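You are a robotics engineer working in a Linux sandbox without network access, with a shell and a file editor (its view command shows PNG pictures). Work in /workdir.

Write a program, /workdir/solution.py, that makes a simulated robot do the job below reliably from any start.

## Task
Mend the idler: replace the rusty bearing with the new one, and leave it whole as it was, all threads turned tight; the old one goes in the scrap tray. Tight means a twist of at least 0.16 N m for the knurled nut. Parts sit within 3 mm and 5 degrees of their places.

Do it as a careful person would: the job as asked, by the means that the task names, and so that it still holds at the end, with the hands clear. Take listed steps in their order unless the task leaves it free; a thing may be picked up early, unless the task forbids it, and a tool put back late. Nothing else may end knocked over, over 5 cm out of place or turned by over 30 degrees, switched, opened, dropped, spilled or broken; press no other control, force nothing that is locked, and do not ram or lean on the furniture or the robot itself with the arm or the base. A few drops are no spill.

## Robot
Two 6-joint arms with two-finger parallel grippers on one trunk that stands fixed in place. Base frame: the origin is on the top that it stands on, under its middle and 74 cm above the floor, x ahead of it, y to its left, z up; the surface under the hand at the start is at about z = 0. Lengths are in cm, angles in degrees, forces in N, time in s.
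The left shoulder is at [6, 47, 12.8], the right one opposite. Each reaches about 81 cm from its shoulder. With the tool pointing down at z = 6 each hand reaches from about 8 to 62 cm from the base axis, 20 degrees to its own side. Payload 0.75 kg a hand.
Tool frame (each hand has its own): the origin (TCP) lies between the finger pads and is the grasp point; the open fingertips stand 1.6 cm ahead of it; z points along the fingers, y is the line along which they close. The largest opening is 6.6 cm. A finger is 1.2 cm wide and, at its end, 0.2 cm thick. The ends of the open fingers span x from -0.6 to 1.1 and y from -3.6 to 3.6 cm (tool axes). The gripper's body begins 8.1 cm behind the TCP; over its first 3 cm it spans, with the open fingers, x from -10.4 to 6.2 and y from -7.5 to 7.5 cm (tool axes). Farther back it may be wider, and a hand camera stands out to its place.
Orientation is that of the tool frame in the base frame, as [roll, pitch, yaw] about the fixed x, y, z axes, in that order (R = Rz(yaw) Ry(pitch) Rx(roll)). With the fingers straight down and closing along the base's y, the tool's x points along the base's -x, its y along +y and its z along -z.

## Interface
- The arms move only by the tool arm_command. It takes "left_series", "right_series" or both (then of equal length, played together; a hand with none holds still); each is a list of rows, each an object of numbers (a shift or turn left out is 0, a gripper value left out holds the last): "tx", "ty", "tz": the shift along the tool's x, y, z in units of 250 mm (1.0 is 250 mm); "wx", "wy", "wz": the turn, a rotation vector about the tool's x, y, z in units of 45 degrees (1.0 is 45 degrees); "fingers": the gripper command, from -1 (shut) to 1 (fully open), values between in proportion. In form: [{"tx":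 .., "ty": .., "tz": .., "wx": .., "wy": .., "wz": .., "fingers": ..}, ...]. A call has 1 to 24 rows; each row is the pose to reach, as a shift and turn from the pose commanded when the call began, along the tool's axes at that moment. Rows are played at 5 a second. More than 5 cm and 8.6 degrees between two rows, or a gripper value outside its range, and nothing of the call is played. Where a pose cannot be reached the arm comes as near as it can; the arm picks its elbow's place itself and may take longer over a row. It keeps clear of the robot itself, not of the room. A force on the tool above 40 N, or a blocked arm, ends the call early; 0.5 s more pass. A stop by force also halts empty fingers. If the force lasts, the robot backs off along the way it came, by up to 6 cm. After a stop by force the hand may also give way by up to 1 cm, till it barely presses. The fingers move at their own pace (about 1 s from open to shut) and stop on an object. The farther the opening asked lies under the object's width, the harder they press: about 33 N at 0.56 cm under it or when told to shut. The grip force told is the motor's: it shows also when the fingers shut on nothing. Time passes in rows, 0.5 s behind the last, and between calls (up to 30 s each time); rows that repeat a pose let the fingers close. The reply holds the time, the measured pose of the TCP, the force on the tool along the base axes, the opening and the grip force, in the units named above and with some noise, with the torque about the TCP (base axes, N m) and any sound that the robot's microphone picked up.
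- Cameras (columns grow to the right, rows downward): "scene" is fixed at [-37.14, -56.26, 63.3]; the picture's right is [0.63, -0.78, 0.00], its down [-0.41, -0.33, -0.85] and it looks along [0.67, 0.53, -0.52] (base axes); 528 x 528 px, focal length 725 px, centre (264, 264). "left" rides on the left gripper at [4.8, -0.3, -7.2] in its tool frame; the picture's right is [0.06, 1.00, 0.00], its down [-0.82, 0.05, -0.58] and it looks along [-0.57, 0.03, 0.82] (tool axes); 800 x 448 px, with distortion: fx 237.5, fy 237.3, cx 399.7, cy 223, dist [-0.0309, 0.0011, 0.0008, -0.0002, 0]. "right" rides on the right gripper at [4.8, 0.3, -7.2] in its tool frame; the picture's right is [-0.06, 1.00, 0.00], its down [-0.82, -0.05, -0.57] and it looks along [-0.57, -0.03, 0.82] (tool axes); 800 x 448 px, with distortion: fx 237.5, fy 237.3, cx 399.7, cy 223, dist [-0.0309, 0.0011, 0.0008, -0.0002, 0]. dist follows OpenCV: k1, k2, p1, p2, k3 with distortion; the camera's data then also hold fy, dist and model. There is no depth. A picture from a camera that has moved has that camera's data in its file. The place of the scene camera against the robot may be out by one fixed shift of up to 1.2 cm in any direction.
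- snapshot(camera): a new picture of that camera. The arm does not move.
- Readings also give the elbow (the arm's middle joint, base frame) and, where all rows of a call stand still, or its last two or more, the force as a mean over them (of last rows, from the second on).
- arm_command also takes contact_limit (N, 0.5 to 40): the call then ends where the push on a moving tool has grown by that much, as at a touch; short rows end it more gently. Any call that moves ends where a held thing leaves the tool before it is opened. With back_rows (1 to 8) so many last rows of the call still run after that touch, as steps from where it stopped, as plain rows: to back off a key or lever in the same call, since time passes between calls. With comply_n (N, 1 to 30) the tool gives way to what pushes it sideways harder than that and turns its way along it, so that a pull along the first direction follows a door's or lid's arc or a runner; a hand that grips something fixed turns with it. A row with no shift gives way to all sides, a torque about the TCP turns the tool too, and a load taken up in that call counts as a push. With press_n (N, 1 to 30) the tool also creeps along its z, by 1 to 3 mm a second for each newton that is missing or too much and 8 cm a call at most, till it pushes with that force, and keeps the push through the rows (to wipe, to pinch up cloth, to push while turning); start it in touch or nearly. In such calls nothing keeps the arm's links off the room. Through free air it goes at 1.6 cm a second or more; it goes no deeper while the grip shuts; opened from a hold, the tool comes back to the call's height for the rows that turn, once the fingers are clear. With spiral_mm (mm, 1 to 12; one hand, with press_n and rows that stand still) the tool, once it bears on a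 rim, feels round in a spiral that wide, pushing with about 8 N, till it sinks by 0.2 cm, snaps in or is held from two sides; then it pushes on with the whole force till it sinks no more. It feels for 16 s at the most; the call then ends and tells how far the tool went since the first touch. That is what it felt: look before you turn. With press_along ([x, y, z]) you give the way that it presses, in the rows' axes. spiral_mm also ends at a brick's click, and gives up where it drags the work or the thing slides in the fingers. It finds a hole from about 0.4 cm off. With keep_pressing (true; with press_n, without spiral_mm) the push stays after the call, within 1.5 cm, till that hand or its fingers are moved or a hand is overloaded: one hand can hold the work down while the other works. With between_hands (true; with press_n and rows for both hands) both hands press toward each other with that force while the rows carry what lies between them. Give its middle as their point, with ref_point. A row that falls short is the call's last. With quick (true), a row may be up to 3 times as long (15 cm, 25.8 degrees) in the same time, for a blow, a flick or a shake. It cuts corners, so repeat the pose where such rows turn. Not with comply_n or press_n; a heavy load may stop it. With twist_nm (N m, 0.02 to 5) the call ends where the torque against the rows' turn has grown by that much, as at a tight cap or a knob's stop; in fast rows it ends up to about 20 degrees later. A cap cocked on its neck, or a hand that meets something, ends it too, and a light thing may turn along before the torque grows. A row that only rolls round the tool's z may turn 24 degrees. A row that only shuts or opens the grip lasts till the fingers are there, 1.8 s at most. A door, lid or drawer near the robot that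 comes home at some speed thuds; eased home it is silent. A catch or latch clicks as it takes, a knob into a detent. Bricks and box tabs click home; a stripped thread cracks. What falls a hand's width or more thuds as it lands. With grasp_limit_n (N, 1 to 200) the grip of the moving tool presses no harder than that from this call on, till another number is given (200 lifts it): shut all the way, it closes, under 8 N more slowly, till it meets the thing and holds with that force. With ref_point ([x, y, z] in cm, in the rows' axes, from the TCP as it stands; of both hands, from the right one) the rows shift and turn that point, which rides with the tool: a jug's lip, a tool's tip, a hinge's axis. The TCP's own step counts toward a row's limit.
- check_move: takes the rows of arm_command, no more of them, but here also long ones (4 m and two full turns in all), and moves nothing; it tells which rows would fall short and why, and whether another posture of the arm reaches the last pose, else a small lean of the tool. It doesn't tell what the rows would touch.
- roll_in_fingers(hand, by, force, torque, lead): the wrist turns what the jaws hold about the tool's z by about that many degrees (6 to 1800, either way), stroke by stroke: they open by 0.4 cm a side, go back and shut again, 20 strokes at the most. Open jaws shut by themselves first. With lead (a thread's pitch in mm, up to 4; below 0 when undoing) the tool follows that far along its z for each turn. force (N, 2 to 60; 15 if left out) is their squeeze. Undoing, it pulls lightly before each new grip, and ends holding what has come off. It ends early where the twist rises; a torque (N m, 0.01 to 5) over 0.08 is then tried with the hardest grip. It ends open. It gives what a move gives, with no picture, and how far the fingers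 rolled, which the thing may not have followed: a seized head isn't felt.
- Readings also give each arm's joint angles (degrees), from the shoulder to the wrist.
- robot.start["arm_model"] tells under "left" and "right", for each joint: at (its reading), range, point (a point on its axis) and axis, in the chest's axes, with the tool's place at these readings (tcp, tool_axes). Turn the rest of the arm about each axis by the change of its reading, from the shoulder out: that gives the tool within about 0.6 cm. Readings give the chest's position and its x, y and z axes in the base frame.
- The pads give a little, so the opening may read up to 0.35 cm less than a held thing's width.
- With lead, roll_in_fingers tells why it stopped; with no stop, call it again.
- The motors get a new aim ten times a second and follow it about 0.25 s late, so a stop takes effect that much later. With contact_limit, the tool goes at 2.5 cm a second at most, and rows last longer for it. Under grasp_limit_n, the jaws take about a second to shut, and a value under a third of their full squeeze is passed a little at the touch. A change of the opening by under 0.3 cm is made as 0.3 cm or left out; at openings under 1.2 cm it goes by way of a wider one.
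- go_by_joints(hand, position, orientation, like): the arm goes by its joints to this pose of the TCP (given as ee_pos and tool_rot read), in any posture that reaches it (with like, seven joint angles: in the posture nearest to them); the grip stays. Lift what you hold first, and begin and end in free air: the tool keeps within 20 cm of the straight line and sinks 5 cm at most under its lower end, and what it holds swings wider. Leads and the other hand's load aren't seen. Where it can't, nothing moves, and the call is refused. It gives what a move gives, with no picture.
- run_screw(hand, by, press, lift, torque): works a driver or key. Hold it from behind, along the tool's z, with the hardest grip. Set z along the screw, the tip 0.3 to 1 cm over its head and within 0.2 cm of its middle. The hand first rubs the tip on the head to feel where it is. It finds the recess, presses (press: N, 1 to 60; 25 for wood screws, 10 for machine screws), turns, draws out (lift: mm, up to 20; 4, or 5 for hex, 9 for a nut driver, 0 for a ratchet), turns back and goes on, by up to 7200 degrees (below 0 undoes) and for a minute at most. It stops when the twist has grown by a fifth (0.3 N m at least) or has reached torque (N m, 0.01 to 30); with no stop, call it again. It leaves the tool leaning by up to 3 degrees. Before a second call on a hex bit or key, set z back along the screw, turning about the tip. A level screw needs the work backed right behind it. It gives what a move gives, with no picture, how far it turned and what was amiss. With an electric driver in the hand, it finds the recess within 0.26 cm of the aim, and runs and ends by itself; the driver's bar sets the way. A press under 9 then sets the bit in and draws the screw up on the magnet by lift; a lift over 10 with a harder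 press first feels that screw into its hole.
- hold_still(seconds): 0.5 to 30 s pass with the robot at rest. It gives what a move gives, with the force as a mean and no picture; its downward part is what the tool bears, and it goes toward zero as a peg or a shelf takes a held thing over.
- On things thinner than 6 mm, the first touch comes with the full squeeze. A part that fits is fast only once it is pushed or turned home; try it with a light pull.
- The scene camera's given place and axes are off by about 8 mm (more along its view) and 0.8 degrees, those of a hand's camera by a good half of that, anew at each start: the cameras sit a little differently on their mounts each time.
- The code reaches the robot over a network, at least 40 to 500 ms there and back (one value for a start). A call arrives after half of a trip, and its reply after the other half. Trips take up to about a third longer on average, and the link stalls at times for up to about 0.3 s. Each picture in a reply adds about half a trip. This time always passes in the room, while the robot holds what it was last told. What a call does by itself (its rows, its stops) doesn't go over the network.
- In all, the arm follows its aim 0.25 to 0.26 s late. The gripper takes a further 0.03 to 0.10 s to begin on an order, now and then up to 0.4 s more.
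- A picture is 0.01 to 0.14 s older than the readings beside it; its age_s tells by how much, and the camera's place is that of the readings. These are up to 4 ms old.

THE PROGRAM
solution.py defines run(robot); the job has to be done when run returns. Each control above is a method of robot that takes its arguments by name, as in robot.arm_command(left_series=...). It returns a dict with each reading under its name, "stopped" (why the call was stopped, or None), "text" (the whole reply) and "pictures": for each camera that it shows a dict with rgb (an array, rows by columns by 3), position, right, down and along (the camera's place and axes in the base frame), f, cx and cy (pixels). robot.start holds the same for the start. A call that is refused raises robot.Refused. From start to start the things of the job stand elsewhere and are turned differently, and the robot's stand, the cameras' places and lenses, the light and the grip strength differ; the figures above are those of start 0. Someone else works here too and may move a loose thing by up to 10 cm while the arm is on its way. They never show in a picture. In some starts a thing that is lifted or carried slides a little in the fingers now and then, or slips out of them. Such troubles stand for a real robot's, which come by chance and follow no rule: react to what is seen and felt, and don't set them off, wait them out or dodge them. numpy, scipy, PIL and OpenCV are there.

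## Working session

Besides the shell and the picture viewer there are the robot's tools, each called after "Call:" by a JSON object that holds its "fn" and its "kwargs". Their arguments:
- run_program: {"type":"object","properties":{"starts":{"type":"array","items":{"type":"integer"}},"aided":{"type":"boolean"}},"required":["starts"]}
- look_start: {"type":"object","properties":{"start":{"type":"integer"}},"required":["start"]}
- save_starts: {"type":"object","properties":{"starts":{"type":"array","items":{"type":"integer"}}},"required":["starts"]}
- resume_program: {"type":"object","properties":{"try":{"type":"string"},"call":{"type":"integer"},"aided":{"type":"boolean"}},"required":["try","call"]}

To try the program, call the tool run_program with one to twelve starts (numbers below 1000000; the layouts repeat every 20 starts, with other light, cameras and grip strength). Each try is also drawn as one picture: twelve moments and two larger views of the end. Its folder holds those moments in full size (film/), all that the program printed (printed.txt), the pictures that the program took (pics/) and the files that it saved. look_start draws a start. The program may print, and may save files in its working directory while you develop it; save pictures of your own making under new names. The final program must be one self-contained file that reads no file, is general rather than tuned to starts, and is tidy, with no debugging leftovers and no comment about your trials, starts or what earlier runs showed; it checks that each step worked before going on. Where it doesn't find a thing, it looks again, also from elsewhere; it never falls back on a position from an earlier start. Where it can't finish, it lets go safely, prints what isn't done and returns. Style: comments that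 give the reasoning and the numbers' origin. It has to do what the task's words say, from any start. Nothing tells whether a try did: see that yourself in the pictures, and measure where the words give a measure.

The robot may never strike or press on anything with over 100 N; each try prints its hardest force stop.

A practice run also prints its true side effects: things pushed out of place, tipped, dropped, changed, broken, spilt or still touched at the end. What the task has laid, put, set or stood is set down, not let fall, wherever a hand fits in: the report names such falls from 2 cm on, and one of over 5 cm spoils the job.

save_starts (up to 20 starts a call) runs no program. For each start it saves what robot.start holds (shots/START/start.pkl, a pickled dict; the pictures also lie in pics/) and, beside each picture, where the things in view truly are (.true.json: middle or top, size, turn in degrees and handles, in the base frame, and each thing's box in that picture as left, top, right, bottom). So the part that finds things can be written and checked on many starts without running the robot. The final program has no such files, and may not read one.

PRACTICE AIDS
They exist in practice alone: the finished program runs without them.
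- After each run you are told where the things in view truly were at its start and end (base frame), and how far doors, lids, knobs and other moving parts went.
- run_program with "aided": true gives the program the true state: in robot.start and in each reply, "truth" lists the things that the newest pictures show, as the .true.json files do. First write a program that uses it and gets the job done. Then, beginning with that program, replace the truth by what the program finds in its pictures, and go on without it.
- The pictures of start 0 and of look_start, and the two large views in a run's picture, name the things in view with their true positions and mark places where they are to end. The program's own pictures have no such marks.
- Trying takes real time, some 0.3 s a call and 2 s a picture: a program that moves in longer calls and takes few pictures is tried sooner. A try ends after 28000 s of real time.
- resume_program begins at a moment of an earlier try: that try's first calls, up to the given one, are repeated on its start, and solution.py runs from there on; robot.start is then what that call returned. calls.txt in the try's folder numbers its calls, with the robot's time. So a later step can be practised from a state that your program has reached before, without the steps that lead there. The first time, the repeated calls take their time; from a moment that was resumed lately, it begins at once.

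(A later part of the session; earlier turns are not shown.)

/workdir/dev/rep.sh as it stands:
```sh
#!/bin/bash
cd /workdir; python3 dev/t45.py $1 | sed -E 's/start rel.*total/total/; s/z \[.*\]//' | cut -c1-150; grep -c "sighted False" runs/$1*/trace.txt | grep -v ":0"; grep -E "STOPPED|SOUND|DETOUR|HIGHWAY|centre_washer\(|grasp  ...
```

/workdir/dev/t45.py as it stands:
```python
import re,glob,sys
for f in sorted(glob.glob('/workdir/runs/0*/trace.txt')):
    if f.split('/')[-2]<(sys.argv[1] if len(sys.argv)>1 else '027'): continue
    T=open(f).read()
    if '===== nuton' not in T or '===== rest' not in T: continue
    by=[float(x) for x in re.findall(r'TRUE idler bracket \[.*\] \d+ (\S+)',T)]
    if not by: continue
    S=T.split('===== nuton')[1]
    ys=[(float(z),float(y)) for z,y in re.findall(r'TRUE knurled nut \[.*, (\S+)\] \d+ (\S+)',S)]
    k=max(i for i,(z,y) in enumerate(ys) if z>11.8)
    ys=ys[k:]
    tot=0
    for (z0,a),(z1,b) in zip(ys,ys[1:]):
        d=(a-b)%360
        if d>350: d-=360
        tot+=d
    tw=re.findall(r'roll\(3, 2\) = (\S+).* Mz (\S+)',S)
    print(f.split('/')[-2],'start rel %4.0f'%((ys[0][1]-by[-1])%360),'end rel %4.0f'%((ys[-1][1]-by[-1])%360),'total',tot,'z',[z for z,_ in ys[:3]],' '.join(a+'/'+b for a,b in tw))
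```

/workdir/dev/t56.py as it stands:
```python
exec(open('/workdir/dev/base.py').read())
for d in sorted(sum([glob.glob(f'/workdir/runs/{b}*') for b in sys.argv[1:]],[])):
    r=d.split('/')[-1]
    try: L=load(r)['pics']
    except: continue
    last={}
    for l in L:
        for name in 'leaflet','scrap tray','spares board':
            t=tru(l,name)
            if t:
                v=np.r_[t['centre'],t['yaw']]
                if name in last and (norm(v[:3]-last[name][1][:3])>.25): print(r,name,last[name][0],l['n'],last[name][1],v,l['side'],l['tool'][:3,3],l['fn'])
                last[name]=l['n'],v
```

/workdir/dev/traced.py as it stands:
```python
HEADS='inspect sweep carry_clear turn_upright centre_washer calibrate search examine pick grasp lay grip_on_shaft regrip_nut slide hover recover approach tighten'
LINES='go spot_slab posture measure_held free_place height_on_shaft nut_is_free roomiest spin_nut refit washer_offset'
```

Call:
{"fn": "run_program", "kwargs": {"starts": [220,222,223,265,227,228,229,230,233,235,238,234], "aided": true}}

```text
start 220: the program ran to its end; ended at 917 s after 538 calls; force stops 0; side effects: none; picture: runs/062_start220/film.png
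truly, at the start (base frame, cm): idler bracket middle [22.5, -7.5, 5.5], turned -139.0 degrees; new bearing middle [33.2, 19.4, 1.1], turned -25.0 degrees; step pulley middle [22.5, -7.5, 6.4], turned -139.0 degrees; flanged bush middle [22.5, -7.5, 8.4], turned -139.0 degrees; end washer middle [22.5, -7.5, 9.9], turned -139.0 degrees; knurled nut middle [22.5, -7.5, 10.9], turned -139.0 degrees; scrap top [28.3, -32.2, 0.4], turned -126.0 degrees; scrap tray middle [28.3, -32.2, 1.3], turned -126.0 degrees; spares board middle [28.1, 24.3, 0.8], turned -98.0 degrees; pulley leaflet middle [48.4, -5.3, 13.3], turned -92.0 degrees
truly, at the end (base frame, cm): idler bracket middle [21.9, -7.7, 5.5], turned -134.0 degrees; new bearing middle [21.9, -7.7, 3.4], turned -110.0 degrees; step pulley middle [21.9, -7.7, 6.4], turned -139.0 degrees; flanged bush middle [21.9, -7.7, 8.4], turned -139.0 degrees; end washer middle [21.9, -7.7, 9.9], turned -135.0 degrees; knurled nut middle [21.9, -7.7, 10.9], turned -97.0 degrees; rusty bearing middle [28.6, -32.2, 1.0], turned 132.0 degrees; scrap top [28.3, -32.2, 0.4], turned -126.0 degrees; scrap tray middle [28.3, -32.2, 1.3], turned -126.0 degrees; spares board middle [28.1, 24.3, 0.8], turned -98.0 degrees; pulley leaflet middle [48.4, -5.3, 13.3], turned -92.0 degrees
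survey@0 nutoff@32 stackoff@143 scrap@195 newon@251 stackon@376 nuton@442 rest@536 DONE 538 917.0 right wall 2036 cpu 12

start 222: the program ran to its end; ended at 973 s after 596 calls; force stops 0; side effects: none; picture: runs/062_start222/film.png
truly, at the start (base frame, cm): idler bracket middle [19.1, -6.1, 5.5], turned -112.0 degrees; new bearing middle [27.9, 32.7, 1.5], turned 116.0 degrees; step pulley middle [19.1, -6.1, 6.4], turned -112.0 degrees; flanged bush middle [19.1, -6.1, 8.4], turned -112.0 degrees; end washer middle [19.1, -6.1, 9.9], turned -112.0 degrees; knurled nut middle [19.1, -6.1, 10.9], turned -112.0 degrees; scrap top [23.8, -25.4, 0.4], turned -63.0 degrees; spares board middle [27.3, 38.4, 0.8], turned -67.0 degrees; scrap tray middle [23.8, -25.4, 1.3], turned -63.0 degrees
truly, at the end (base frame, cm): idler bracket middle [18.9, -6.2, 5.5], turned -109.0 degrees; new bearing middle [18.9, -6.2, 3.4], turned -178.0 degrees; step pulley middle [18.9, -6.2, 6.4], turned -116.0 degrees; flanged bush middle [18.9, -6.2, 8.4], turned -116.0 degrees; end washer middle [18.9, -6.2, 9.9], turned -128.0 degrees; knurled nut middle [18.9, -6.2, 10.9], turned -51.0 degrees; rusty bearing middle [24.2, -25.1, 1.0], turned -146.0 degrees; scrap top [23.8, -25.4, 0.4], turned -63.0 degrees; spares board middle [27.3, 38.4, 0.8], turned -67.0 degrees; scrap tray middle [23.8, -25.4, 1.3], turned -63.0 degrees; pulley leaflet middle [45.4, 4.1, 13.3], turned -94.0 degrees
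survey@0 nutoff@32 stackoff@143 scrap@193 newon@239 stackon@353 [369: the pulley slipped out of the right hand] nuton@469 rest@593 DONE 596 973.1 right wall 2277 cpu 14

start 223: the program ran to its end; ended at 1032 s after 565 calls; force stops 0; side effects: none; picture: runs/062_start223/film.png
truly, at the start (base frame, cm): idler bracket middle [22.4, 7.9, 5.5], turned -56.0 degrees; new bearing middle [32.6, 45.9, 1.5], turned -29.0 degrees; step pulley middle [22.4, 7.9, 6.4], turned -56.0 degrees; end washer middle [22.4, 7.9, 9.9], turned -56.0 degrees; knurled nut middle [22.4, 7.9, 10.9], turned -56.0 degrees; scrap top [33.0, -22.7, 0.4], turned -112.0 degrees; scrap tray middle [33.0, -22.7, 1.3], turned -112.0 degrees; pulley leaflet middle [55.3, -0.3, 13.3], turned -87.0 degrees; spares board middle [30.2, 42.8, 0.8], turned -114.0 degrees
truly, at the end (base frame, cm): idler bracket middle [21.8, 8.0, 5.5], turned -61.0 degrees; step pulley middle [21.8, 8.0, 6.4], turned -56.0 degrees; end washer middle [21.8, 8.1, 9.9], turned -57.0 degrees; knurled nut middle [21.8, 8.0, 10.9], turned -97.0 degrees; rusty bearing middle [32.9, -22.8, 1.0], turned -168.0 degrees; scrap top [33.0, -22.7, 0.4], turned -112.0 degrees; spares board middle [30.2, 42.8, 0.8], turned -114.0 degrees; scrap tray middle [33.0, -22.7, 1.3], turned -112.0 degrees
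survey@0 nutoff@33 stackoff@152 scrap@205 newon@296 stackon@377 nuton@447 rest@564 DONE 565 1031.6 left wall 2340 cpu 13

start 265: the program ran to its end; ended at 980 s after 606 calls; force stops 0; side effects: none; picture: runs/062_start265/film.png
truly, at the start (base frame, cm): idler bracket middle [41.0, 4.7, 5.5], turned -57.0 degrees; new bearing middle [38.3, 35.3, 1.5], turned -165.0 degrees; step pulley middle [41.0, 4.7, 6.4], turned -57.0 degrees; flanged bush middle [41.0, 4.7, 8.4], turned -57.0 degrees; end washer middle [41.0, 4.7, 9.9], turned -57.0 degrees; knurled nut middle [41.0, 4.7, 10.9], turned -57.0 degrees; scrap top [42.2, -27.1, 0.4], turned -122.0 degrees; scrap tray middle [42.2, -27.1, 1.3], turned -122.0 degrees; pulley leaflet middle [62.3, 1.2, 13.3], turned -87.0 degrees; spares board middle [38.6, 37.6, 0.8], turned -123.0 degrees
truly, at the end (base frame, cm): idler bracket middle [40.6, 5.2, 5.5], turned -61.0 degrees; step pulley middle [40.6, 5.2, 6.4], turned -57.0 degrees; flanged bush middle [40.6, 5.2, 8.4], turned -57.0 degrees; end washer middle [40.6, 5.2, 9.9], turned -56.0 degrees; knurled nut middle [40.6, 5.2, 10.9], turned -15.0 degrees; rusty bearing middle [42.3, -27.1, 1.0], turned -157.0 degrees; scrap top [42.2, -27.1, 0.4], turned -122.0 degrees; spares board middle [38.6, 37.6, 0.8], turned -123.0 degrees; scrap tray middle [42.2, -27.1, 1.3], turned -122.0 degrees
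survey@0 nutoff@34 stackoff@152 scrap@208 newon@305 stackon@384 nuton@470 rest@604 DONE 606 980.1 left wall 2359 cpu 12

start 227: the program ran to its end; ended at 888 s after 537 calls; force stops 0; side effects: none; picture: runs/062_start227/film.png
truly, at the start (base frame, cm): idler bracket middle [5.5, 20.3, 5.5], turned -63.0 degrees; new bearing middle [26.2, 31.4, 1.1], turned 180.0 degrees; step pulley middle [5.5, 20.3, 6.4], turned -63.0 degrees; end washer middle [5.5, 20.3, 9.9], turned -63.0 degrees; knurled nut middle [5.5, 20.3, 10.9], turned -63.0 degrees; scrap top [25.5, -21.4, 0.4], turned -65.0 degrees; spares board middle [24.5, 39.2, 0.8], turned -69.0 degrees; scrap tray middle [25.5, -21.4, 1.3], turned -65.0 degrees
truly, at the end (base frame, cm): idler bracket middle [5.7, 20.5, 5.5], turned -61.0 degrees; step pulley middle [5.7, 20.5, 6.4], turned -60.0 degrees; end washer middle [5.7, 20.6, 9.9], turned -61.0 degrees; knurled nut middle [5.7, 20.5, 10.9], turned -12.0 degrees; rusty bearing middle [25.5, -21.3, 1.0], turned -74.0 degrees; scrap top [25.5, -21.4, 0.4], turned -65.0 degrees; spares board middle [24.5, 39.2, 0.8], turned -69.0 degrees; scrap tray middle [25.5, -21.4, 1.3], turned -65.0 degrees; pulley leaflet middle [46.7, 4.0, 13.3], turned -88.0 degrees
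survey@0 nutoff@33 stackoff@132 scrap@180 newon@275 stackon@374 nuton@431 rest@535 DONE 537 888.4 left wall 2040 cpu 12

start 228: the program ran to its end; ended at 884 s after 497 calls; force stops 0; side effects: none; picture: runs/062_start228/film.png
truly, at the start (base frame, cm): idler bracket middle [23.5, 17.2, 5.5], turned -132.0 degrees; new bearing middle [32.3, 39.9, 1.5], turned 58.0 degrees; step pulley middle [23.5, 17.2, 6.4], turned -132.0 degrees; flanged bush middle [23.5, 17.2, 8.4], turned -132.0 degrees; end washer middle [23.5, 17.2, 9.9], turned -132.0 degrees; knurled nut middle [23.5, 17.2, 10.9], turned -132.0 degrees; scrap top [28.0, -22.1, 0.4], turned -114.0 degrees; spares board middle [31.3, 35.6, 0.8], turned -99.0 degrees; pulley leaflet middle [49.6, 12.8, 13.3], turned -92.0 degrees; scrap tray middle [28.0, -22.1, 1.3], turned -114.0 degrees
truly, at the end (base frame, cm): idler bracket middle [23.1, 17.3, 5.5], turned -136.0 degrees; step pulley middle [23.1, 17.3, 6.4], turned -134.0 degrees; flanged bush middle [23.1, 17.3, 8.4], turned -134.0 degrees; end washer middle [23.1, 17.3, 9.9], turned -134.0 degrees; knurled nut middle [23.1, 17.3, 10.9], turned -75.0 degrees; rusty bearing middle [28.0, -22.3, 1.0], turned 126.0 degrees; scrap top [28.0, -22.1, 0.4], turned -114.0 degrees; spares board middle [31.3, 35.6, 0.8], turned -99.0 degrees; scrap tray middle [28.0, -22.1, 1.3], turned -114.0 degrees; pulley leaflet middle [49.6, 12.8, 13.3], turned -92.0 degrees
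survey@0 nutoff@34 stackoff@133 scrap@174 newon@260 stackon@334 nuton@390 rest@496 DONE 497 884.1 left wall 2067 cpu 12

start 229: the program ran to its end; ended at 983 s after 530 calls; force stops 0; side effects: none; picture: runs/062_start229/film.png
truly, at the start (base frame, cm): idler bracket middle [27.1, 15.8, 5.5], turned -76.0 degrees; new bearing middle [26.1, 34.3, 1.1], turned 41.0 degrees; step pulley middle [27.1, 15.8, 6.4], turned -76.0 degrees; flanged bush middle [27.1, 15.8, 8.4], turned -76.0 degrees; end washer middle [27.1, 15.8, 9.9], turned -76.0 degrees; knurled nut middle [27.1, 15.8, 10.9], turned -76.0 degrees; scrap top [25.8, -20.1, 0.4], turned -112.0 degrees; pulley leaflet middle [47.0, 11.0, 13.3], turned -93.0 degrees; scrap tray middle [25.8, -20.1, 1.3], turned -112.0 degrees; spares board middle [28.0, 42.4, 0.8], turned -87.0 degrees
truly, at the end (base frame, cm): idler bracket middle [27.1, 16.0, 5.5], turned -75.0 degrees; step pulley middle [27.1, 16.0, 6.4], turned -94.0 degrees; flanged bush middle [27.1, 16.0, 8.4], turned -94.0 degrees; end washer middle [27.1, 16.0, 9.9], turned -92.0 degrees; knurled nut middle [27.1, 16.0, 10.9], turned -75.0 degrees; rusty bearing middle [25.8, -20.1, 1.0], turned 175.0 degrees; scrap top [25.8, -20.1, 0.4], turned -112.0 degrees; spares board middle [28.0, 42.4, 0.8], turned -87.0 degrees; pulley leaflet middle [47.0, 11.0, 13.3], turned -93.0 degrees; scrap tray middle [25.8, -20.1, 1.3], turned -112.0 degrees
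survey@0 nutoff@34 stackoff@126 scrap@172 newon@256 stackon@361 nuton@425 rest@529 DONE 530 982.8 left wall 2178 cpu 12

start 230: the program ran to its end; ended at 1214 s after 739 calls; force stops 0; side effects: none; picture: runs/062_start230/film.png
truly, at the start (base frame, cm): idler bracket middle [26.4, 3.2, 5.5], turned -101.0 degrees; new bearing middle [24.0, 37.5, 1.2], turned 123.0 degrees; step pulley middle [26.4, 3.2, 6.4], turned -101.0 degrees; flanged bush middle [26.4, 3.2, 8.4], turned -101.0 degrees; end washer middle [26.4, 3.2, 9.9], turned -101.0 degrees; knurled nut middle [26.4, 3.2, 10.9], turned -101.0 degrees; scrap top [39.4, -20.9, 0.4], turned -62.0 degrees; pulley leaflet middle [52.5, 16.0, 13.3], turned -83.0 degrees; scrap tray middle [39.4, -20.9, 1.3], turned -62.0 degrees; spares board middle [28.1, 42.1, 0.8], turned -64.0 degrees
truly, at the end (base frame, cm): idler bracket middle [26.5, 3.3, 5.5], turned -99.0 degrees; step pulley middle [26.5, 3.3, 6.4], turned -105.0 degrees; end washer middle [26.5, 3.2, 9.9], turned 146.0 degrees; knurled nut middle [26.5, 3.3, 10.9], turned -98.0 degrees; rusty bearing middle [39.5, -20.9, 1.0], turned -177.0 degrees; scrap top [39.5, -20.9, 0.4], turned -62.0 degrees; spares board middle [28.1, 42.1, 0.8], turned -64.0 degrees; scrap tray middle [39.5, -20.9, 1.3], turned -62.0 degrees; pulley leaflet middle [52.5, 16.0, 13.3], turned -83.0 degrees
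survey@0 nutoff@33 stackoff@139 [182: the pulley slipped out of the left hand] scrap@238 newon@323 stackon@432 [499: the pulley slipped out of the left hand] nuton@623 rest@738 DONE 739 1214.0 left wall 2684 cpu 18

start 233: the program ran to its end; ended at 930 s after 543 calls; force stops 0; side effects: none; picture: runs/062_start233/film.png
truly, at the start (base frame, cm): idler bracket middle [14.5, 0.5, 5.5], turned -76.0 degrees; new bearing middle [36.7, 40.4, 1.5], turned 136.0 degrees; step pulley middle [14.5, 0.5, 6.4], turned -76.0 degrees; flanged bush middle [14.5, 0.5, 8.4], turned -76.0 degrees; end washer middle [14.5, 0.5, 9.9], turned -76.0 degrees; knurled nut middle [14.5, 0.5, 10.9], turned -76.0 degrees; scrap top [39.0, -12.8, 0.4], turned -101.0 degrees; scrap tray middle [39.0, -12.8, 1.3], turned -101.0 degrees; pulley leaflet middle [55.2, 22.5, 13.3], turned -88.0 degrees; spares board middle [33.2, 39.0, 0.8], turned -57.0 degrees
truly, at the end (base frame, cm): idler bracket middle [14.4, 0.7, 5.5], turned -78.0 degrees; step pulley middle [14.4, 0.7, 6.4], turned -72.0 degrees; end washer middle [14.4, 0.7, 9.9], turned -74.0 degrees; knurled nut middle [14.4, 0.7, 10.9], turned -58.0 degrees; rusty bearing middle [39.3, -12.9, 1.0], turned -128.0 degrees; scrap top [39.0, -12.8, 0.4], turned -101.0 degrees; spares board middle [33.2, 39.0, 0.8], turned -57.0 degrees; pulley leaflet middle [55.2, 22.5, 13.3], turned -88.0 degrees; scrap tray middle [39.0, -12.8, 1.3], turned -101.0 degrees
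survey@0 nutoff@33 stackoff@142 scrap@204 newon@300 stackon@370 nuton@429 rest@541 DONE 543 930.0 left wall 2083 cpu 12

start 235: the program ran to its end; ended at 831 s after 508 calls; force stops 0; side effects: none; picture: runs/062_start235/film.png
truly, at the start (base frame, cm): idler bracket middle [14.6, 2.6, 5.5], turned -87.0 degrees; new bearing middle [21.3, 28.9, 1.5], turned -85.0 degrees; step pulley middle [14.6, 2.6, 6.4], turned -87.0 degrees; flanged bush middle [14.6, 2.6, 8.4], turned -87.0 degrees; end washer middle [14.6, 2.6, 9.9], turned -87.0 degrees; knurled nut middle [14.6, 2.6, 10.9], turned -87.0 degrees; scrap top [22.7, -19.7, 0.4], turned -85.0 degrees; pulley leaflet middle [39.7, 12.6, 13.3], turned -94.0 degrees; scrap tray middle [22.7, -19.7, 1.3], turned -85.0 degrees; spares board middle [21.5, 35.7, 0.8], turned -128.0 degrees
truly, at the end (base frame, cm): idler bracket middle [14.5, 2.8, 5.5], turned -88.0 degrees; step pulley middle [14.5, 2.8, 6.4], turned -89.0 degrees; flanged bush middle [14.5, 2.8, 8.4], turned -89.0 degrees; end washer middle [14.5, 2.8, 9.9], turned -89.0 degrees; knurled nut middle [14.5, 2.8, 10.9], turned -57.0 degrees; rusty bearing middle [22.7, -19.8, 1.0], turned -125.0 degrees; scrap top [22.7, -19.7, 0.4], turned -85.0 degrees; spares board middle [21.5, 35.7, 0.8], turned -128.0 degrees; pulley leaflet middle [39.7, 12.6, 13.3], turned -94.0 degrees; scrap tray middle [22.7, -19.7, 1.3], turned -85.0 degrees
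survey@0 nutoff@33 stackoff@140 scrap@192 newon@276 stackon@345 nuton@408 rest@506 DONE 508 830.6 left wall 1912 cpu 11

start 238: the program ran to its end; ended at 980 s after 543 calls; force stops 0; side effects: none; picture: runs/062_start238/film.png
truly, at the start (base frame, cm): idler bracket middle [24.7, -1.2, 5.5], turned -115.0 degrees; new bearing middle [25.1, 44.0, 1.3], turned 8.0 degrees; step pulley middle [24.7, -1.2, 6.4], turned -115.0 degrees; flanged bush middle [24.7, -1.2, 8.4], turned -115.0 degrees; end washer middle [24.7, -1.2, 9.9], turned -115.0 degrees; knurled nut middle [24.7, -1.2, 10.9], turned -115.0 degrees; scrap top [31.1, -24.5, 0.4], turned -75.0 degrees; pulley leaflet middle [49.3, 0.0, 13.3], turned -86.0 degrees; scrap tray middle [31.1, -24.5, 1.3], turned -75.0 degrees; spares board middle [28.6, 37.5, 0.8], turned -69.0 degrees
truly, at the end (base frame, cm): idler bracket middle [24.7, -1.2, 5.5], turned -115.0 degrees; new bearing middle [24.6, -1.2, 3.4], turned -37.0 degrees; step pulley middle [24.7, -1.2, 6.4], turned -122.0 degrees; flanged bush middle [24.7, -1.2, 8.4], turned -122.0 degrees; end washer middle [24.7, -1.2, 9.9], turned -120.0 degrees; knurled nut middle [24.7, -1.2, 10.9], turned -82.0 degrees; rusty bearing middle [31.4, -24.3, 1.0], turned -154.0 degrees; scrap top [31.1, -24.5, 0.4], turned -75.0 degrees; spares board middle [28.6, 37.5, 0.8], turned -69.0 degrees; scrap tray middle [31.1, -24.5, 1.3], turned -75.0 degrees; pulley leaflet middle [49.3, 0.0, 13.3], turned -86.0 degrees
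survey@0 nutoff@32 stackoff@141 scrap@197 newon@252 stackon@353 nuton@431 rest@541 DONE 543 980.2 right wall 2254 cpu 12

start 234: the program ran to its end; ended at 856 s after 510 calls; force stops 0; side effects: none; picture: runs/062_start234/film.png
truly, at the start (base frame, cm): idler bracket middle [12.7, 17.8, 5.5], turned -93.0 degrees; new bearing middle [26.8, 27.8, 1.5], turned 9.0 degrees; step pulley middle [12.7, 17.8, 6.4], turned -93.0 degrees; end washer middle [12.7, 17.8, 9.9], turned -93.0 degrees; knurled nut middle [12.7, 17.8, 10.9], turned -93.0 degrees; scrap top [16.7, -29.8, 0.4], turned -92.0 degrees; spares board middle [26.6, 35.3, 0.8], turned -117.0 degrees; scrap tray middle [16.7, -29.8, 1.3], turned -92.0 degrees
truly, at the end (base frame, cm): idler bracket middle [12.4, 18.3, 5.5], turned -98.0 degrees; step pulley middle [12.4, 18.3, 6.4], turned -103.0 degrees; end washer middle [12.4, 18.3, 9.9], turned -101.0 degrees; knurled nut middle [12.4, 18.3, 10.9], turned -44.0 degrees; rusty bearing middle [16.9, -29.7, 1.0], turned -157.0 degrees; scrap top [16.7, -29.8, 0.4], turned -92.0 degrees; spares board middle [26.6, 35.3, 0.8], turned -117.0 degrees; scrap tray middle [16.7, -29.8, 1.3], turned -92.0 degrees; pulley leaflet middle [37.4, -5.7, 13.3], turned -93.0 degrees
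survey@0 nutoff@33 stackoff@140 scrap@183 newon@272 stackon@337 nuton@393 rest@509 DONE 510 855.9 left wall 1937 cpu 12
```

```bash
cd /workdir; dev/rep.sh 062; python3 dev/t56.py 062
```

```text
062_start220 total 2161.0  1.89/0.31 2.83/0.33 2.93/0.40 2.25/0.63
062_start222 total 2154.0  1.81/0.23 2.79/0.33 2.60/0.37
062_start223 total 2163.0  2.11/0.26 2.72/0.28 2.95/0.33 2.95/0.38 2.85/0.32 2.90/0.49
062_start227 total 2154.0  2.20/0.09 2.55/0.14 3.23/0.21 2.80/0.27 2.84/0.28 2.70/0.34
062_start228 total 2157.0  2.22/0.19 2.69/0.18 3.06/0.23 3.08/0.27 2.29/0.41
062_start229 total 2159.0  1.80/0.30 2.82/0.35 3.07/0.30 2.69/0.32
062_start230 total 2175.0  2.21/0.15 3.14/0.12 2.98/0.16 2.70/0.24 2.98/0.29 2.71/0.29 2.88/0.33 2.84/0.31
062_start233 total 2156.0  2.00/0.29 2.85/0.32 2.89/0.35 2.77/0.37
062_start234 total 2157.0  1.20/0.35
062_start235 total 2154.0  1.64/0.25 3.19/0.34 2.67/0.37
062_start238 total 2161.0  1.70/0.36 3.00/0.32 2.82/0.39
062_start265 total 2160.0  1.80/0.25 3.08/0.20 3.00/0.14 3.46/0.19 2.29/0.30 2.98/0.37 2.66/0.33
runs/062_start220/trace.txt:1
runs/062_start222/trace.txt:1
runs/062_start223/trace.txt:1
runs/062_start234/trace.txt:1
220: 105 200.7 height_on_shaft(nut, 0.05) = None tip [ 0.1 0.29 11.06] lean 0.5 q5 166 open 4.48 Mz 0.05 
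222: 113 202.8 height_on_shaft(nut, 0.05) = None tip [ 0.07 0.35 11.31] lean 0.7 q5 166 open 4.47 Mz 0.00 
222: 369 624.1 STOPPED stopped in row 9 (right hand): the held thing left the tool F [0.8, 0.7, 0.5]
222: 377 636.7 height_on_shaft(pulley, 0.20) = None tip [-0.4 -1.11 13.65] lean 0.5 q5 -0 open 4.73 Mz -0.04 
222: 477 758.6 < examine = None tip [-10.74 -12.52 4.61] lean 9.9 q5 -57 open 5.01 Mz -0.14 
223: 455 809.8 < examine = None tip [ 5.82 16.01 4.99] lean 10.3 q5 -59 open 5.00 Mz 0.04 
223: 505 907.4 height_on_shaft(nut, 0.05) = None tip [ 0.02 -0.41 11.05] lean 0.6 q5 -166 open 4.52 Mz 0.03 
230: 182 315.7 STOPPED stopped in row 4 (left hand): the held thing left the tool F [-7.9, 15.8, -7.0]
230: 499 841.3 STOPPED stopped in row 14 (left hand): the held thing left the tool F [-3.1, 2.2, -2.8]
230: 499 841.3 SOUND heard: thud
230: 505 849.6 height_on_shaft(pulley, 0.20) = None tip [-0.29 1.14 13.56] lean 0.1 q5 4 open 4.65 Mz -0.04 
234: 110 209.5 height_on_shaft(nut, 0.05) = None tip [ 0.31 -0.32 11.22] lean 0.8 q5 166 open 4.46 Mz 0.02 
```

```bash
cd /workdir && diff -r src tmp/src_062 && echo same; wc -l src/*.py; cat dev/build.py
```

```text
same
  140 src/a_geo.py
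  361 src/b_vis.py
  314 src/c_arm.py
 1000 src/d_job.py
 1815 total
import sys,pickle,os
# build.py [final] | [resume=TRY:STEP] [until=STEP] [verbose]
opt=dict((a.split('=')+[''])[:2] for a in sys.argv[1:])
s=''.join(open(f'/workdir/src/{f}.py').read() for f in ('a_geo','b_vis','c_arm','d_job'))
if 'final' not in opt:
    res=None
    if 'resume' in opt:
        t,st=opt['resume'].split(':'); res=('/workdir/runs/'+t,st)
        print('call',pickle.load(open(f'{res[0]}/ck_{st}.pkl','rb'))['n'])
    s+=f"\nRESUME={res!r}; UNTIL={opt.get('until','')!r}; VERBOSE={'verbose' in opt}\n"
    s+=open('/workdir/dev/traced.py').read()+open('/workdir/dev/harness.py').read()
    if 'extra' in opt: s+=open('/workdir/dev/'+opt['extra']).read()
open('/workdir/solution.py','w').write(s); compile(s,'solution.py','exec')
```

```bash
cd /workdir && sed -n 1,420p src/d_job.py
```

```text
# ----------------------------------------------------------------- the bench

class Bench:
    """What lies where on the table, and how the hands look at it and move over it."""
    CELL, EXTENT = .5, 70  # the map of the table, centred on the robot

    def __init__(self, robot):
        self.arms = [Arm(robot, side) for side in SHOULDER]
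        self.mounted = {part: part.seat for part in (OLD, STACK, NUT)}  # on the shaft, with their heights
        self.lying = {}  # loose parts, with their last known poses
        cells = int(2 * self.EXTENT / self.CELL) + 1
        self.wood, self.paper = np.zeros((2, cells, cells), bool)
        self.leaflet, self.walls = np.full((2, cells, cells), 99.)  # distances from them, below 0 behind them
        # The first pictures are a few cm out, which is enough to tell the hands where to look.
        # An arm may hide a thing from any one camera.
        self.scene_eye = robot.start['pictures']['scene']['position']
        pictures = [Picture(data) for data in robot.start['pictures'].values()]
        idler, self.tray, self.board = (best([self.spot_slab(p, p.told, slab, (10, 0), 50) for p in pictures], -1)
                                        for slab in (PLATE, TRAY, BOARD))
        self.main, self.helper = self.by_distance(idler)
        self.main.expect_bracket(idler)

    def by_distance(self, M):
        return sorted(self.arms, key=lambda arm: arm.distance(M[:3, 3]))

    def other(self, arm):
        return self.arms[arm is self.arms[0]]

    def in_reach(self, arm, M):
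        """Within 61 cm of its shoulder a hand gets to the table leaning by 11 degrees at most."""
        return arm.distance(M[:3, 3]) < 61 or arm is self.by_distance(M)[0]

    # Keeping clear

    def cell(self, P):
        index = np.round((np.asarray(P)[..., :2] + self.EXTENT) / self.CELL).astype(int).clip(0, len(self.wood) - 1)
        return index[..., 1], index[..., 0]

    def chart(self, picture, camera):
        """Adds a picture to the map. The leaflet is a large pale patch where no view
        shows wood. As the views differ a little, it comes out about 1 cm too small."""
        tones, seen, _ = picture.plan(inv(camera), 0, self.EXTENT, self.CELL)
        self.wood |= seen & painted(tones, 'wood')
        self.paper |= seen & painted(tones, 'grey') & (tones[0] > -.3)
        card = cv2.morphologyEx(np.uint8(self.paper & ~self.wood), cv2.MORPH_CLOSE, np.ones((9, 9)))
        card = cv2.morphologyEx(card, cv2.MORPH_OPEN, np.ones((21, 21))) > 0
        if card.any():
            self.leaflet = (distance_transform_edt(~card) - distance_transform_edt(card)) * self.CELL - 1

    def chart_walls(self):
        """A wall may stand wherever the wood ends, except toward the scene camera. The map is good to 2 cm."""
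        wood = cv2.morphologyEx(np.uint8(self.wood), cv2.MORPH_OPEN, np.ones((9, 9)))
        table = max(cv2.findContours(wood, cv2.RETR_EXTERNAL, cv2.CHAIN_APPROX_SIMPLE)[0], key=cv2.contourArea)
        hull = cv2.convexHull(np.int32(np.vstack([table[:, 0], self.cell(self.scene_eye)[::-1]])))
        self.walls = distance_transform_edt(cv2.fillConvexPoly(0 * wood, hull, 1)) * self.CELL - 2

    def cylinders(self):
        """What stands on the plate, as (radius, from, to)."""
        return SHAFT + [(r, z + a, z + b) for part, z in self.mounted.items() for r, a, b in part.solid]

    def obstacles(self, but=None):
        """Rounded boxes as (frame, half length, half width, corner radius, top)."""
        bracket = self.main.bracket()
        boxes = [(np.eye(4), 0, 0, 5.2, 5), (np.eye(4), 0, 0, 4.4, 11)]  # foot and clamp of the robot's post
        boxes += [(pose(None, at * [1, 1, 0]), 0, 0, 11, 14) for at in SHOULDER.values()]  # the arms' feet
        boxes += [(bracket, *PLATE.half, 0, PLATE.top)] + [(bracket, 0, 0, r, top) for r, _, top in self.cylinders()]
        boxes += [(self.board, *BOARD.half, 0, BOARD.top), (self.board, 0, 0, *PEG)]
        for k in range(4):  # the tray's walls
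            out, half = np.roll(TRAY.half, k)
            boxes.append((self.tray @ pose(rz(90 * k)) @ pose(None, [out - .2, 0, 0]), .2, half, 0, TRAY.top))
        for part, M in self.lying.items():
            if not but or part.name != but.name:
                boxes += [(pose(None, [*M[:2, 3], 0]), 0, 0, r, M[2, 3] + top) for r, _, top in part.solid]
        return boxes

    @staticmethod
    def from_post(P):
        """Distance from the robot's post, which leans back by 15 degrees."""
        return np.hypot(P[:, 0] + .27 * (P[:, 2] - 6), P[:, 1]) - 3.5

    def clearance(self, P, boxes):
        """Distance from each point to the nearest obstacle."""
        # The leaflet, 27 cm high, faces the robot and leans back by half its height; a third is counted on.
        from_leaflet = np.where(P[:, 2] < 29, self.leaflet[self.cell(P - P[:, 2:] * [1 / 3, 0, 0])], 99)
        least = np.min([from_leaflet, self.walls[self.cell(P)], self.from_post(P)], 0)
        for frame, length, width, radius, top in boxes:
            beside = norm(np.maximum(np.abs(carry(inv(frame), P)[:, :2]) - [length, width], 0), axis=1) - radius
            least = np.minimum(least, np.maximum(beside, P[:, 2] - top))
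        return least

    @staticmethod
    def hand(opening):
        """Points on the hand, from the fingertips: fingers, rail, the housings at both sides, and wrist."""
        finger = (0, .2, .5), (-1.5, 1, .9), (-3, 1.7, 1.4), (-6, 3.4, 2.2)
        housings = (-10.8, -9.6), (-8.5, -9.6), (-6, -9.6), (4, -7.5), (6, -7.5)
        half = [(x, opening / 2 + out, z) for z, out, wide in finger for x in (-wide, wide)]
        half += [(x, y, -9.6) for x in (-3, 0, 3) for y in (2.5, 5, 7.5)]
        half += [(x, y, z) for x, z in housings for y in (.8, 2.4)]
        half += [(x, y, z) for x, y in ((-5, 0), (-3.5, 3.5), (0, 5), (3.5, 3.5), (5, 0)) for z in (-15, -22)]
        return np.vstack([half, np.multiply(half, [1, -1, 1])])

    def room(self, arm, poses):
        """The least clearance of the hand and what it holds over these poses."""
        P = self.hand(arm.opening)
        if arm.part:
            P = np.vstack([P] + [carry(arm.held, circle(k * arm.part.solid[0][0], 0, 10)[0]) for k in (.3, 1)])
        return self.clearance(np.vstack([carry(M, P) for M in poses]), self.obstacles()).min()

    def go(self, arm, goal):
        """Up, across and down, no higher than it takes to clear everything. Where no height
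        helps, as beside a wall, the hand turns on a detour by its resting place."""
        start, step, routes = arm.tool(), 1.5 if arm.part else 3, []
        lowest = min(max(start[2, 3], goal[2, 3]), 30)
        for z in np.arange(lowest, max(lowest, 27) + .5):
            up, over = (arm.leaned_in(at_height(M, max(z, M[2, 3]))) for M in (start, goal))
            routes.append((self.room(arm, arm.line(up, over, 1.5)), z, up, over))
            if routes[-1][0] > 1:
                break
        room, z, up, over = max(routes, key=lambda route: route[0])
        detour = [arm.home] * int(room < min(1, self.room(arm, [up, over]) - .5))
        stops = [start] + [up] * int(z > start[2, 3] + .5) + detour + [over] * int(z > goal[2, 3] + .5) + [goal]
        arm.play([M for A, B in zip(stops, stops[1:]) for M in arm.line(A, B, step)])
        if norm(gap(arm.tool(), goal)[:3]) > .8 and not arm.stopped:
            arm.move(goal)
        if norm(gap(arm.tool(), goal)[:3]) > 2:
            raise Trouble(f'the {arm.side} arm did not get to {np.round(goal[:3, 3])}')

    def rest(self, arm):
        if norm(gap(arm.tool(), arm.home)[:3]) > 2:
            self.go(arm, arm.home)

    def withdraw(self):
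        for arm in self.arms:
            self.rest(arm)

    def free_place(self, radius, arms, spared=None):
        """A patch of bare wood of this radius, near the idler, that these arms reach upright."""
        bare = cv2.morphologyEx(np.uint8(self.wood), cv2.MORPH_CLOSE, np.ones((7, 7)))  # knots are wood too
        P = np.array([[x, y, 0.] for x in range(50) for y in range(-45, 45)])
        boxes = [(*box[:4], 99) for box in self.obstacles()] + ([] if spared is None else [(spared, 0, 0, 4, 99)])
        room = np.minimum(distance_transform_edt(bare)[self.cell(P)] * self.CELL, self.clearance(P, boxes))
        from_shaft = norm(P - self.main.bracket()[:3, 3], axis=1)
        cost = 10 * np.maximum(radius - room, 0) + np.maximum(radius + 3 - room, 0) + np.abs(from_shaft - 17) / 4
        cost += 2 * np.maximum(13 - self.clearance(P + [0, 0, 12], []), 0)  # up there the hand sticks out by 11 cm
        cost += np.maximum(20 - norm(P, axis=1), 0) / 2  # and the robot won't take it close to the post
        for arm in arms:
            reach, limit = arm.distance(P), 54 if arm is self.main else 59
            cost += 5 * np.maximum(reach - limit, 0) + np.maximum(reach - 46, 0) / 3 + np.maximum(28 - reach, 0)
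            cost += 50 * arm.behind_post(P)
        return pose(None, P[cost.argmin()])

    def parking_place(self, part, arm):
        """Room for a part and the fingers, sparing the place where the hands pass things over."""
        return self.free_place(part.solid[0][0] + 3, [arm], self.free_place(5, self.arms))

    # Looking

    def view(self, arm, place, back, height, swing=0):
        """Takes a picture from `back` beside a place and `height` above the table,
        or from as near to that as the arm reaches and the hand has room."""
        for retreat, rise, turn in product((0, 6, 12), range(0, 48 - height, 3), (0, 30, -30, 60, -60)):
            yaw = arm.heading(place) + swing + turn
            for out in back + retreat + np.array(sorted(range(-25, 40), key=abs)):
                # The picture begins 8 degrees behind the tool's axis, and the fingers 25 ahead of it.
                slant = azimuth([height + rise, out])
                axes = pointing_down(yaw, slant - np.clip(slant, 10, 18))
                goal = pose(axes, [*place[:2], height + rise] + rz(yaw) @ [out, 0, 0] - axes @ arm.lens()[:3, 3])
                if arm.reaches(goal, 3):
                    break
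            if arm.reaches(goal, 3) and self.room(arm, [goal]) > 1.5 and not arm.behind_post(goal[:3, 3]):
                self.go(arm, goal)
                return arm.snap()
        raise Trouble(f'the {arm.side} hand has no view of {np.round(place)}')

    def sight(self, arm, moved=.03, picture=None):
        """Corrects the arm's pose against the bracket, and tells whether that was seen."""
        cylinders = self.cylinders()
        if arm.part is STACK:
            z = arm.held_height()
            cylinders += [(r, z + a, z + b) for r, a, b in STACK.solid]
        return arm.sight(picture or arm.snap(), cylinders, moved)

    def sight_widely(self, arm, picture, moved=0.):
        """The same, where the bracket may be some cm from where it is expected."""
        M = inv(arm.camera()) @ arm.bracket()
        _, shift = find_slab(picture, M, PLATE, 14, range(-16, 17, 2))
        return arm.sight(picture, self.cylinders(), moved, M @ shift)

    @staticmethod
    def spot_slab(picture, camera, slab, near, half):
        """Score and pose of the plate, the board or the tray within `half` of a place."""
        around, cell = pose(None, [*near[:2], 0]), .5 if half > 30 else .3
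        _, M = find_slab(picture, inv(camera) @ around, slab, half, range(0, 180, 12), cell)
        score, fine = find_slab(picture, inv(camera) @ around @ M, slab, 13, range(-8, 9, 2))
        return score, around @ M @ fine

    def seek_slab(self, arm, slab, first):
        """Looks for a slab at `first`, then all over this arm's side of the table.
        One that is seen in full scores over 0.5, other things under 0.3."""
        side = np.sign(SHOULDER[arm.side][1])
        for place in [first[:2, 3]] + [np.array([x, side * y]) for y in (30, 10) for x in (28, 12, 40)]:
            for _ in range(2):
                if arm.distance(place) > (85 if slab is PLATE else 66):
                    break
                picture = self.view(arm, place, 9, 32)
                score, M = self.spot_slab(picture, arm.camera(), slab, place, 30)
                if score > .35 and norm(M[:2, 3] - place) < 7:
                    return picture, M
                if score < .2:
                    break
                place = M[:2, 3]
        raise Trouble(f'the {slab.name} was not found')

    def locate_slab(self, slab, first):
        """The same with the nearer hand, and failing that with the other."""
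        for arm in self.by_distance(first):
            self.rest(self.other(arm))
            with suppress(Trouble):
                picture, M = self.seek_slab(arm, slab, first)
                self.chart(picture, arm.camera())
                return M
        raise Trouble(f'the {slab.name} was not found')

    def find_bracket(self, arm):
        picture, M = self.seek_slab(arm, PLATE, self.main.bracket())
        arm.expect_bracket(M)
        return picture

    def locate_camera(self, arm):
        """Finds the camera's place on the gripper from the fingers, seen against bare wood."""
        for x, share in (20, .5), (14, .4), (28, .6), (24, .3):
            picture = self.view(arm, np.array([x, share * SHOULDER[arm.side][1]]), 6, 30)
            mount = fit_fingers(picture, arm.mount, arm.opening)
            if mount is not None:
                arm.mount = mount
                return
        raise Trouble(f'the {arm.side} camera does not show the fingers')

    def calibrate(self, arm):
        """Three views of the bracket from different sides fix the arm's errors."""
        arm.release(6.6)
        self.locate_camera(arm)
        good = self.sight_widely(arm, self.find_bracket(arm))
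        for swing in 40, -40, 0, 20, -20:
            picture = self.view(arm, arm.bracket()[:3, 3], 9, 26, swing)
            if self.sight_widely(arm, picture):
                self.chart(picture, arm.camera())
                good += 1
                if good == 3:
                    return
        raise Trouble(f'the {arm.side} hand could not be calibrated')

    def survey(self):
        """Calibrates both arms, finds the tray and the spare, and maps the table."""
        for arm in self.helper, self.main:
            self.rest(self.other(arm))
            self.calibrate(arm)
            if arm is self.helper:
                self.main.expect_bracket(arm.bracket())
            self.chart(self.view(arm, np.array([16, SHOULDER[arm.side][1] / 3]), 6, 34), arm.camera())
        self.tray = self.locate_slab(TRAY, self.tray)
        self.board = self.locate_slab(BOARD, self.board)
        self.chart_walls()
        self.search(self.by_distance(self.board)[0], NEW, self.board[:3, 3])
        self.withdraw()
        self.main, self.helper = sorted(self.arms, key=lambda arm: arm.distance(arm.bracket()[:3, 3]))
        # Over the shaft the hand has to stay upright, however far that folds the arm.
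        upright = self.main.on_shaft(18) @ pose(pointing_down(0))
        self.main.lean_back = max(self.main.lean_back, 2 - self.main.joints_for(upright)[1])

    def suspects(self, picture, camera, part, near, lone=False):
        """Where a picture shows the part's colour, with nothing known there or in the line of sight."""
        others = [M[:3, 3] for other, M in self.lying.items() if part not in (other, STACK)]
        boxes = self.obstacles(part)
        return [place for place in find_blobs(picture, camera, part, near, lone)
                if all(norm(place - other) > 2 for other in others)
                and self.clearance(np.linspace(place + [0, 0, 1], camera[:3, 3], 12)[1:], boxes).min() > -1]

    def spot(self, picture, camera, part, near):
        """The ways in which a part may be lying near a place, as (share, pose)."""
        top, fits = part.solid[0][2], []
        for place in self.suspects(picture, camera, part, near):
            for guess in postures(part, place + [0, 0, top]):
                M, share = fit_part(picture, part, inv(camera) @ guess, (1, 1, .5, 15, 15, .01), .6)
                if -1.4 < upper_face(part, camera @ M)[2] - top < 2.2 and lean(camera @ M) < 50:
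                    fits.append((share - lean(camera @ M) / 500, camera @ M))
        return fits

    @staticmethod
    def refit(picture, camera, part, M, search):
        """Fits a part whose axis is known. Gives its pose and the share of its edges found."""
        M, share = fit_part(picture, part, inv(camera) @ M, (1, 1, .4, .3, .3, .01), search)
        return camera @ M, share

    def posture(self, views, part, face):
        """A ring seen face-on doesn't show its slant, so the axis that suits
        all the views is taken. Gives None if the part isn't at this place."""
        def judge(shape, M, bonus=0.):
            poses, shares = zip(*(self.refit(*view, shape, M, .8) for view in views))
            return np.mean(shares) + bonus, poses[-1]

        def options(shape, guesses, spread):
            return [judge(shape, camera @ fit_part(picture, shape, inv(camera) @ guess, spread, .8)[0])
                    for picture, camera in views for guess in guesses]

        fits = [judge(part, guess, .06) for guess in postures(part, face) if lean(guess) < 1]  # flat, when in doubt
        fits += options(part, postures(part, face), (1, 1, .5, 15, 15, .01))
        # Any straight edge would pass for a part on its edge, so that has to be a lone speck too.
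        specks = [P for view in views for P in self.suspects(*view, part, face, True) if norm((P - face)[:2]) < 2]
        if specks and best(fits, .6) is None:
            fits += options(rims_of(part), on_edge(part, np.mean(specks, 0)), (.1, 1, 1, 15, 1, .01))
        return best(fits, .44 if specks else .55)

    def examine(self, arm, part, M):
        """A close look from two sides at a part that was seen at M."""
        face = upper_face(part, M)
        return self.posture([(self.view(arm, face, 7, 13, swing), arm.camera()) for swing in (-45, 45)], part, face)

    def inspect(self, arm, part, place):
        """A look from three sides at something that may be the part."""
        views = []
        for swing in 0, 50, -50:
            views.append((self.view(arm, place, 6, 19, swing), arm.camera()))
            place = next((P for P in self.suspects(*views[-1], part, place, True) if norm(P - place) < 2.5), place)
        return self.posture(views, part, place + [0, 0, part.solid[0][2]])

    def sweep(self, arm, part, near):
        """Looks for a part at a place, then from there outward all over the arm's reach. Gives its pose or None."""
        def viewable(place):
            on_table = self.leaflet[self.cell(place)] > -3 and self.walls[self.cell(place)] > 0
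            return on_table and arm.distance(place) > 14 and self.in_reach(arm, pose(None, place))

        grid = [np.array([x, y, 0]) for x in range(-7, 60, 14) for y in range(-63, 64, 14)]  # a picture spans 19 cm
        looks = [(near, 24, 0), (near, 20, 50), (near, 20, -50)]
        looks += [(place, 32, 0) for place in sorted(grid, key=lambda place: norm(place - near))]
        inspected = []
        for place, height, swing in (look for look in looks if viewable(look[0])):
            with suppress(Trouble):  # a view that the arm doesn't get to is left out
                view = self.view(arm, place, 6, height, swing), arm.camera()
                fits = self.spot(*view, part, place)
                M = best(fits, part.share)
                doubtful = [upper_face(part, fit) - [0, 0, part.solid[0][2]] for share, fit in fits if share > .45]
                for suspect in filter(viewable, self.suspects(*view, part, place, True) + doubtful):
                    if M is None and all(norm(suspect - other) > 3 for other in inspected):
                        inspected.append(suspect)
                        M = self.inspect(arm, part, suspect)
                if M is not None:
                    return M

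    def search(self, arm, part, near):
        """Finds a part that should lie near a place. It may have rolled to where only the other hand sees it."""
        M = self.sweep(arm, part, near)
        if M is None:
            self.rest(arm)
            M = self.sweep(self.other(arm), part, near)
            self.rest(self.other(arm))
        if M is None:
            raise Trouble(f'the {part.name} was not found')
        self.lying[part] = M
        return M

    def washer_offset(self, picture, camera, M):
        """How far the washer is from its place on the pulley at M. None if it
        doesn't lie level there, or if the brass bush shows instead."""
        M = raised(self.refit(picture, camera, STACK, M, .5)[0], WASHER.seat - STACK.seat)
        washer, share = self.refit(picture, camera, WASHER, M, 1.5)
        pixels = picture.project(carry(inv(camera) @ washer, circle(1.2, .4, 20)[0]))
        _, _, yellow = picture.tones(picture.sample(pixels[None]))
        steel = np.percentile(yellow, 70) < 0  # steel has -0.4, brass 0.4
        return (washer - M)[:3, 3] if steel and share > .35 else None

    @staticmethod
    def measure_held(arm, picture=None):
        """Where the part sits in the hand: it can slide along x and z, and swing about y."""
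        picture, part = picture or arm.snap(), NEW_HELD if arm.part is NEW else arm.part
        if part is not STACK:
            picture.blind[:] = 0  # its top is in front of the fingers
        M, share = fit_part(picture, part, inv(arm.lens()) @ arm.first_held, (.5, .05, .4, .7, 1.5, .01), .5)
        if share > .35:
            arm.held = arm.lens() @ M
        return share > .35

    def height_on_shaft(self, part, moved):
        """The height of a part's underside on the shaft, or None if it isn't seen there."""
        arm, picture = self.main, self.main.snap()
        self.sight(arm, moved, picture)
        picture.blind[:] = 0
        fits = [fit_part(picture, part, inv(arm.camera()) @ arm.on_shaft(z), (.04, .04, .3, .5, .5, .01))
                for z in np.arange(part.seat, STUD_TOP + .2, .3)]
        M, share = max(fits, key=lambda fit: fit[1])
        return (arm.camera() @ M)[2, 3] if share > min(.4, part.share - .1) else None


# ------------------------------------------------------------------- the job

class Job(Bench):
    """Each step works from whatever state it finds, so after a mishap it is simply run again."""
    FULL_GRIP = 200  # lifts the limit on the grip, which leaves about 33 N
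    STACK_WEIGHT = 3.6  # N
    OVER_NUT = 13  # fingertips at this height pass over the whole idler
    ANY_YAW, SIDEWAYS = np.arange(-150, 151, 15), np.r_[-120:-59:15, 60:121:15]  # from the arm's heading
    ANY_TILT = 0, -12, -24, -36  # leaning back, the hand keeps its body from what the camera faces
    LEANING_YAW = 30  # a hand that leans to gain reach turns no farther from that heading
    STROKE, PITCH = 2 * ROLL_LIMIT, .125  # of the wrist, and of the stud's M8 thread
    TIGHT, WRIST_FRICTION = .16, .04  # N m

    # Picking up and setting down

    @staticmethod
    def grip_pose(part, M, yaw, tilt, aside):
        """The tool's pose to grip a part at M, its axis `aside` from the fingertips' middle.
        A ring that isn't upright is taken by the middle of its rim."""
        axes, (_, low, high) = pointing_down(yaw, tilt), part.solid[0]
        if M[2, 2] > .99 or part is STACK:
            return pose(axes, carry(M, [0, 0, part.grip]) + rz(yaw) @ [aside, 0, 0])
        middle = carry(M, [0, 0, (low + high) / 2])
        return pose(axes, middle + axes[:, 2] * (.5 if lean(M) > 60 else .1))
```

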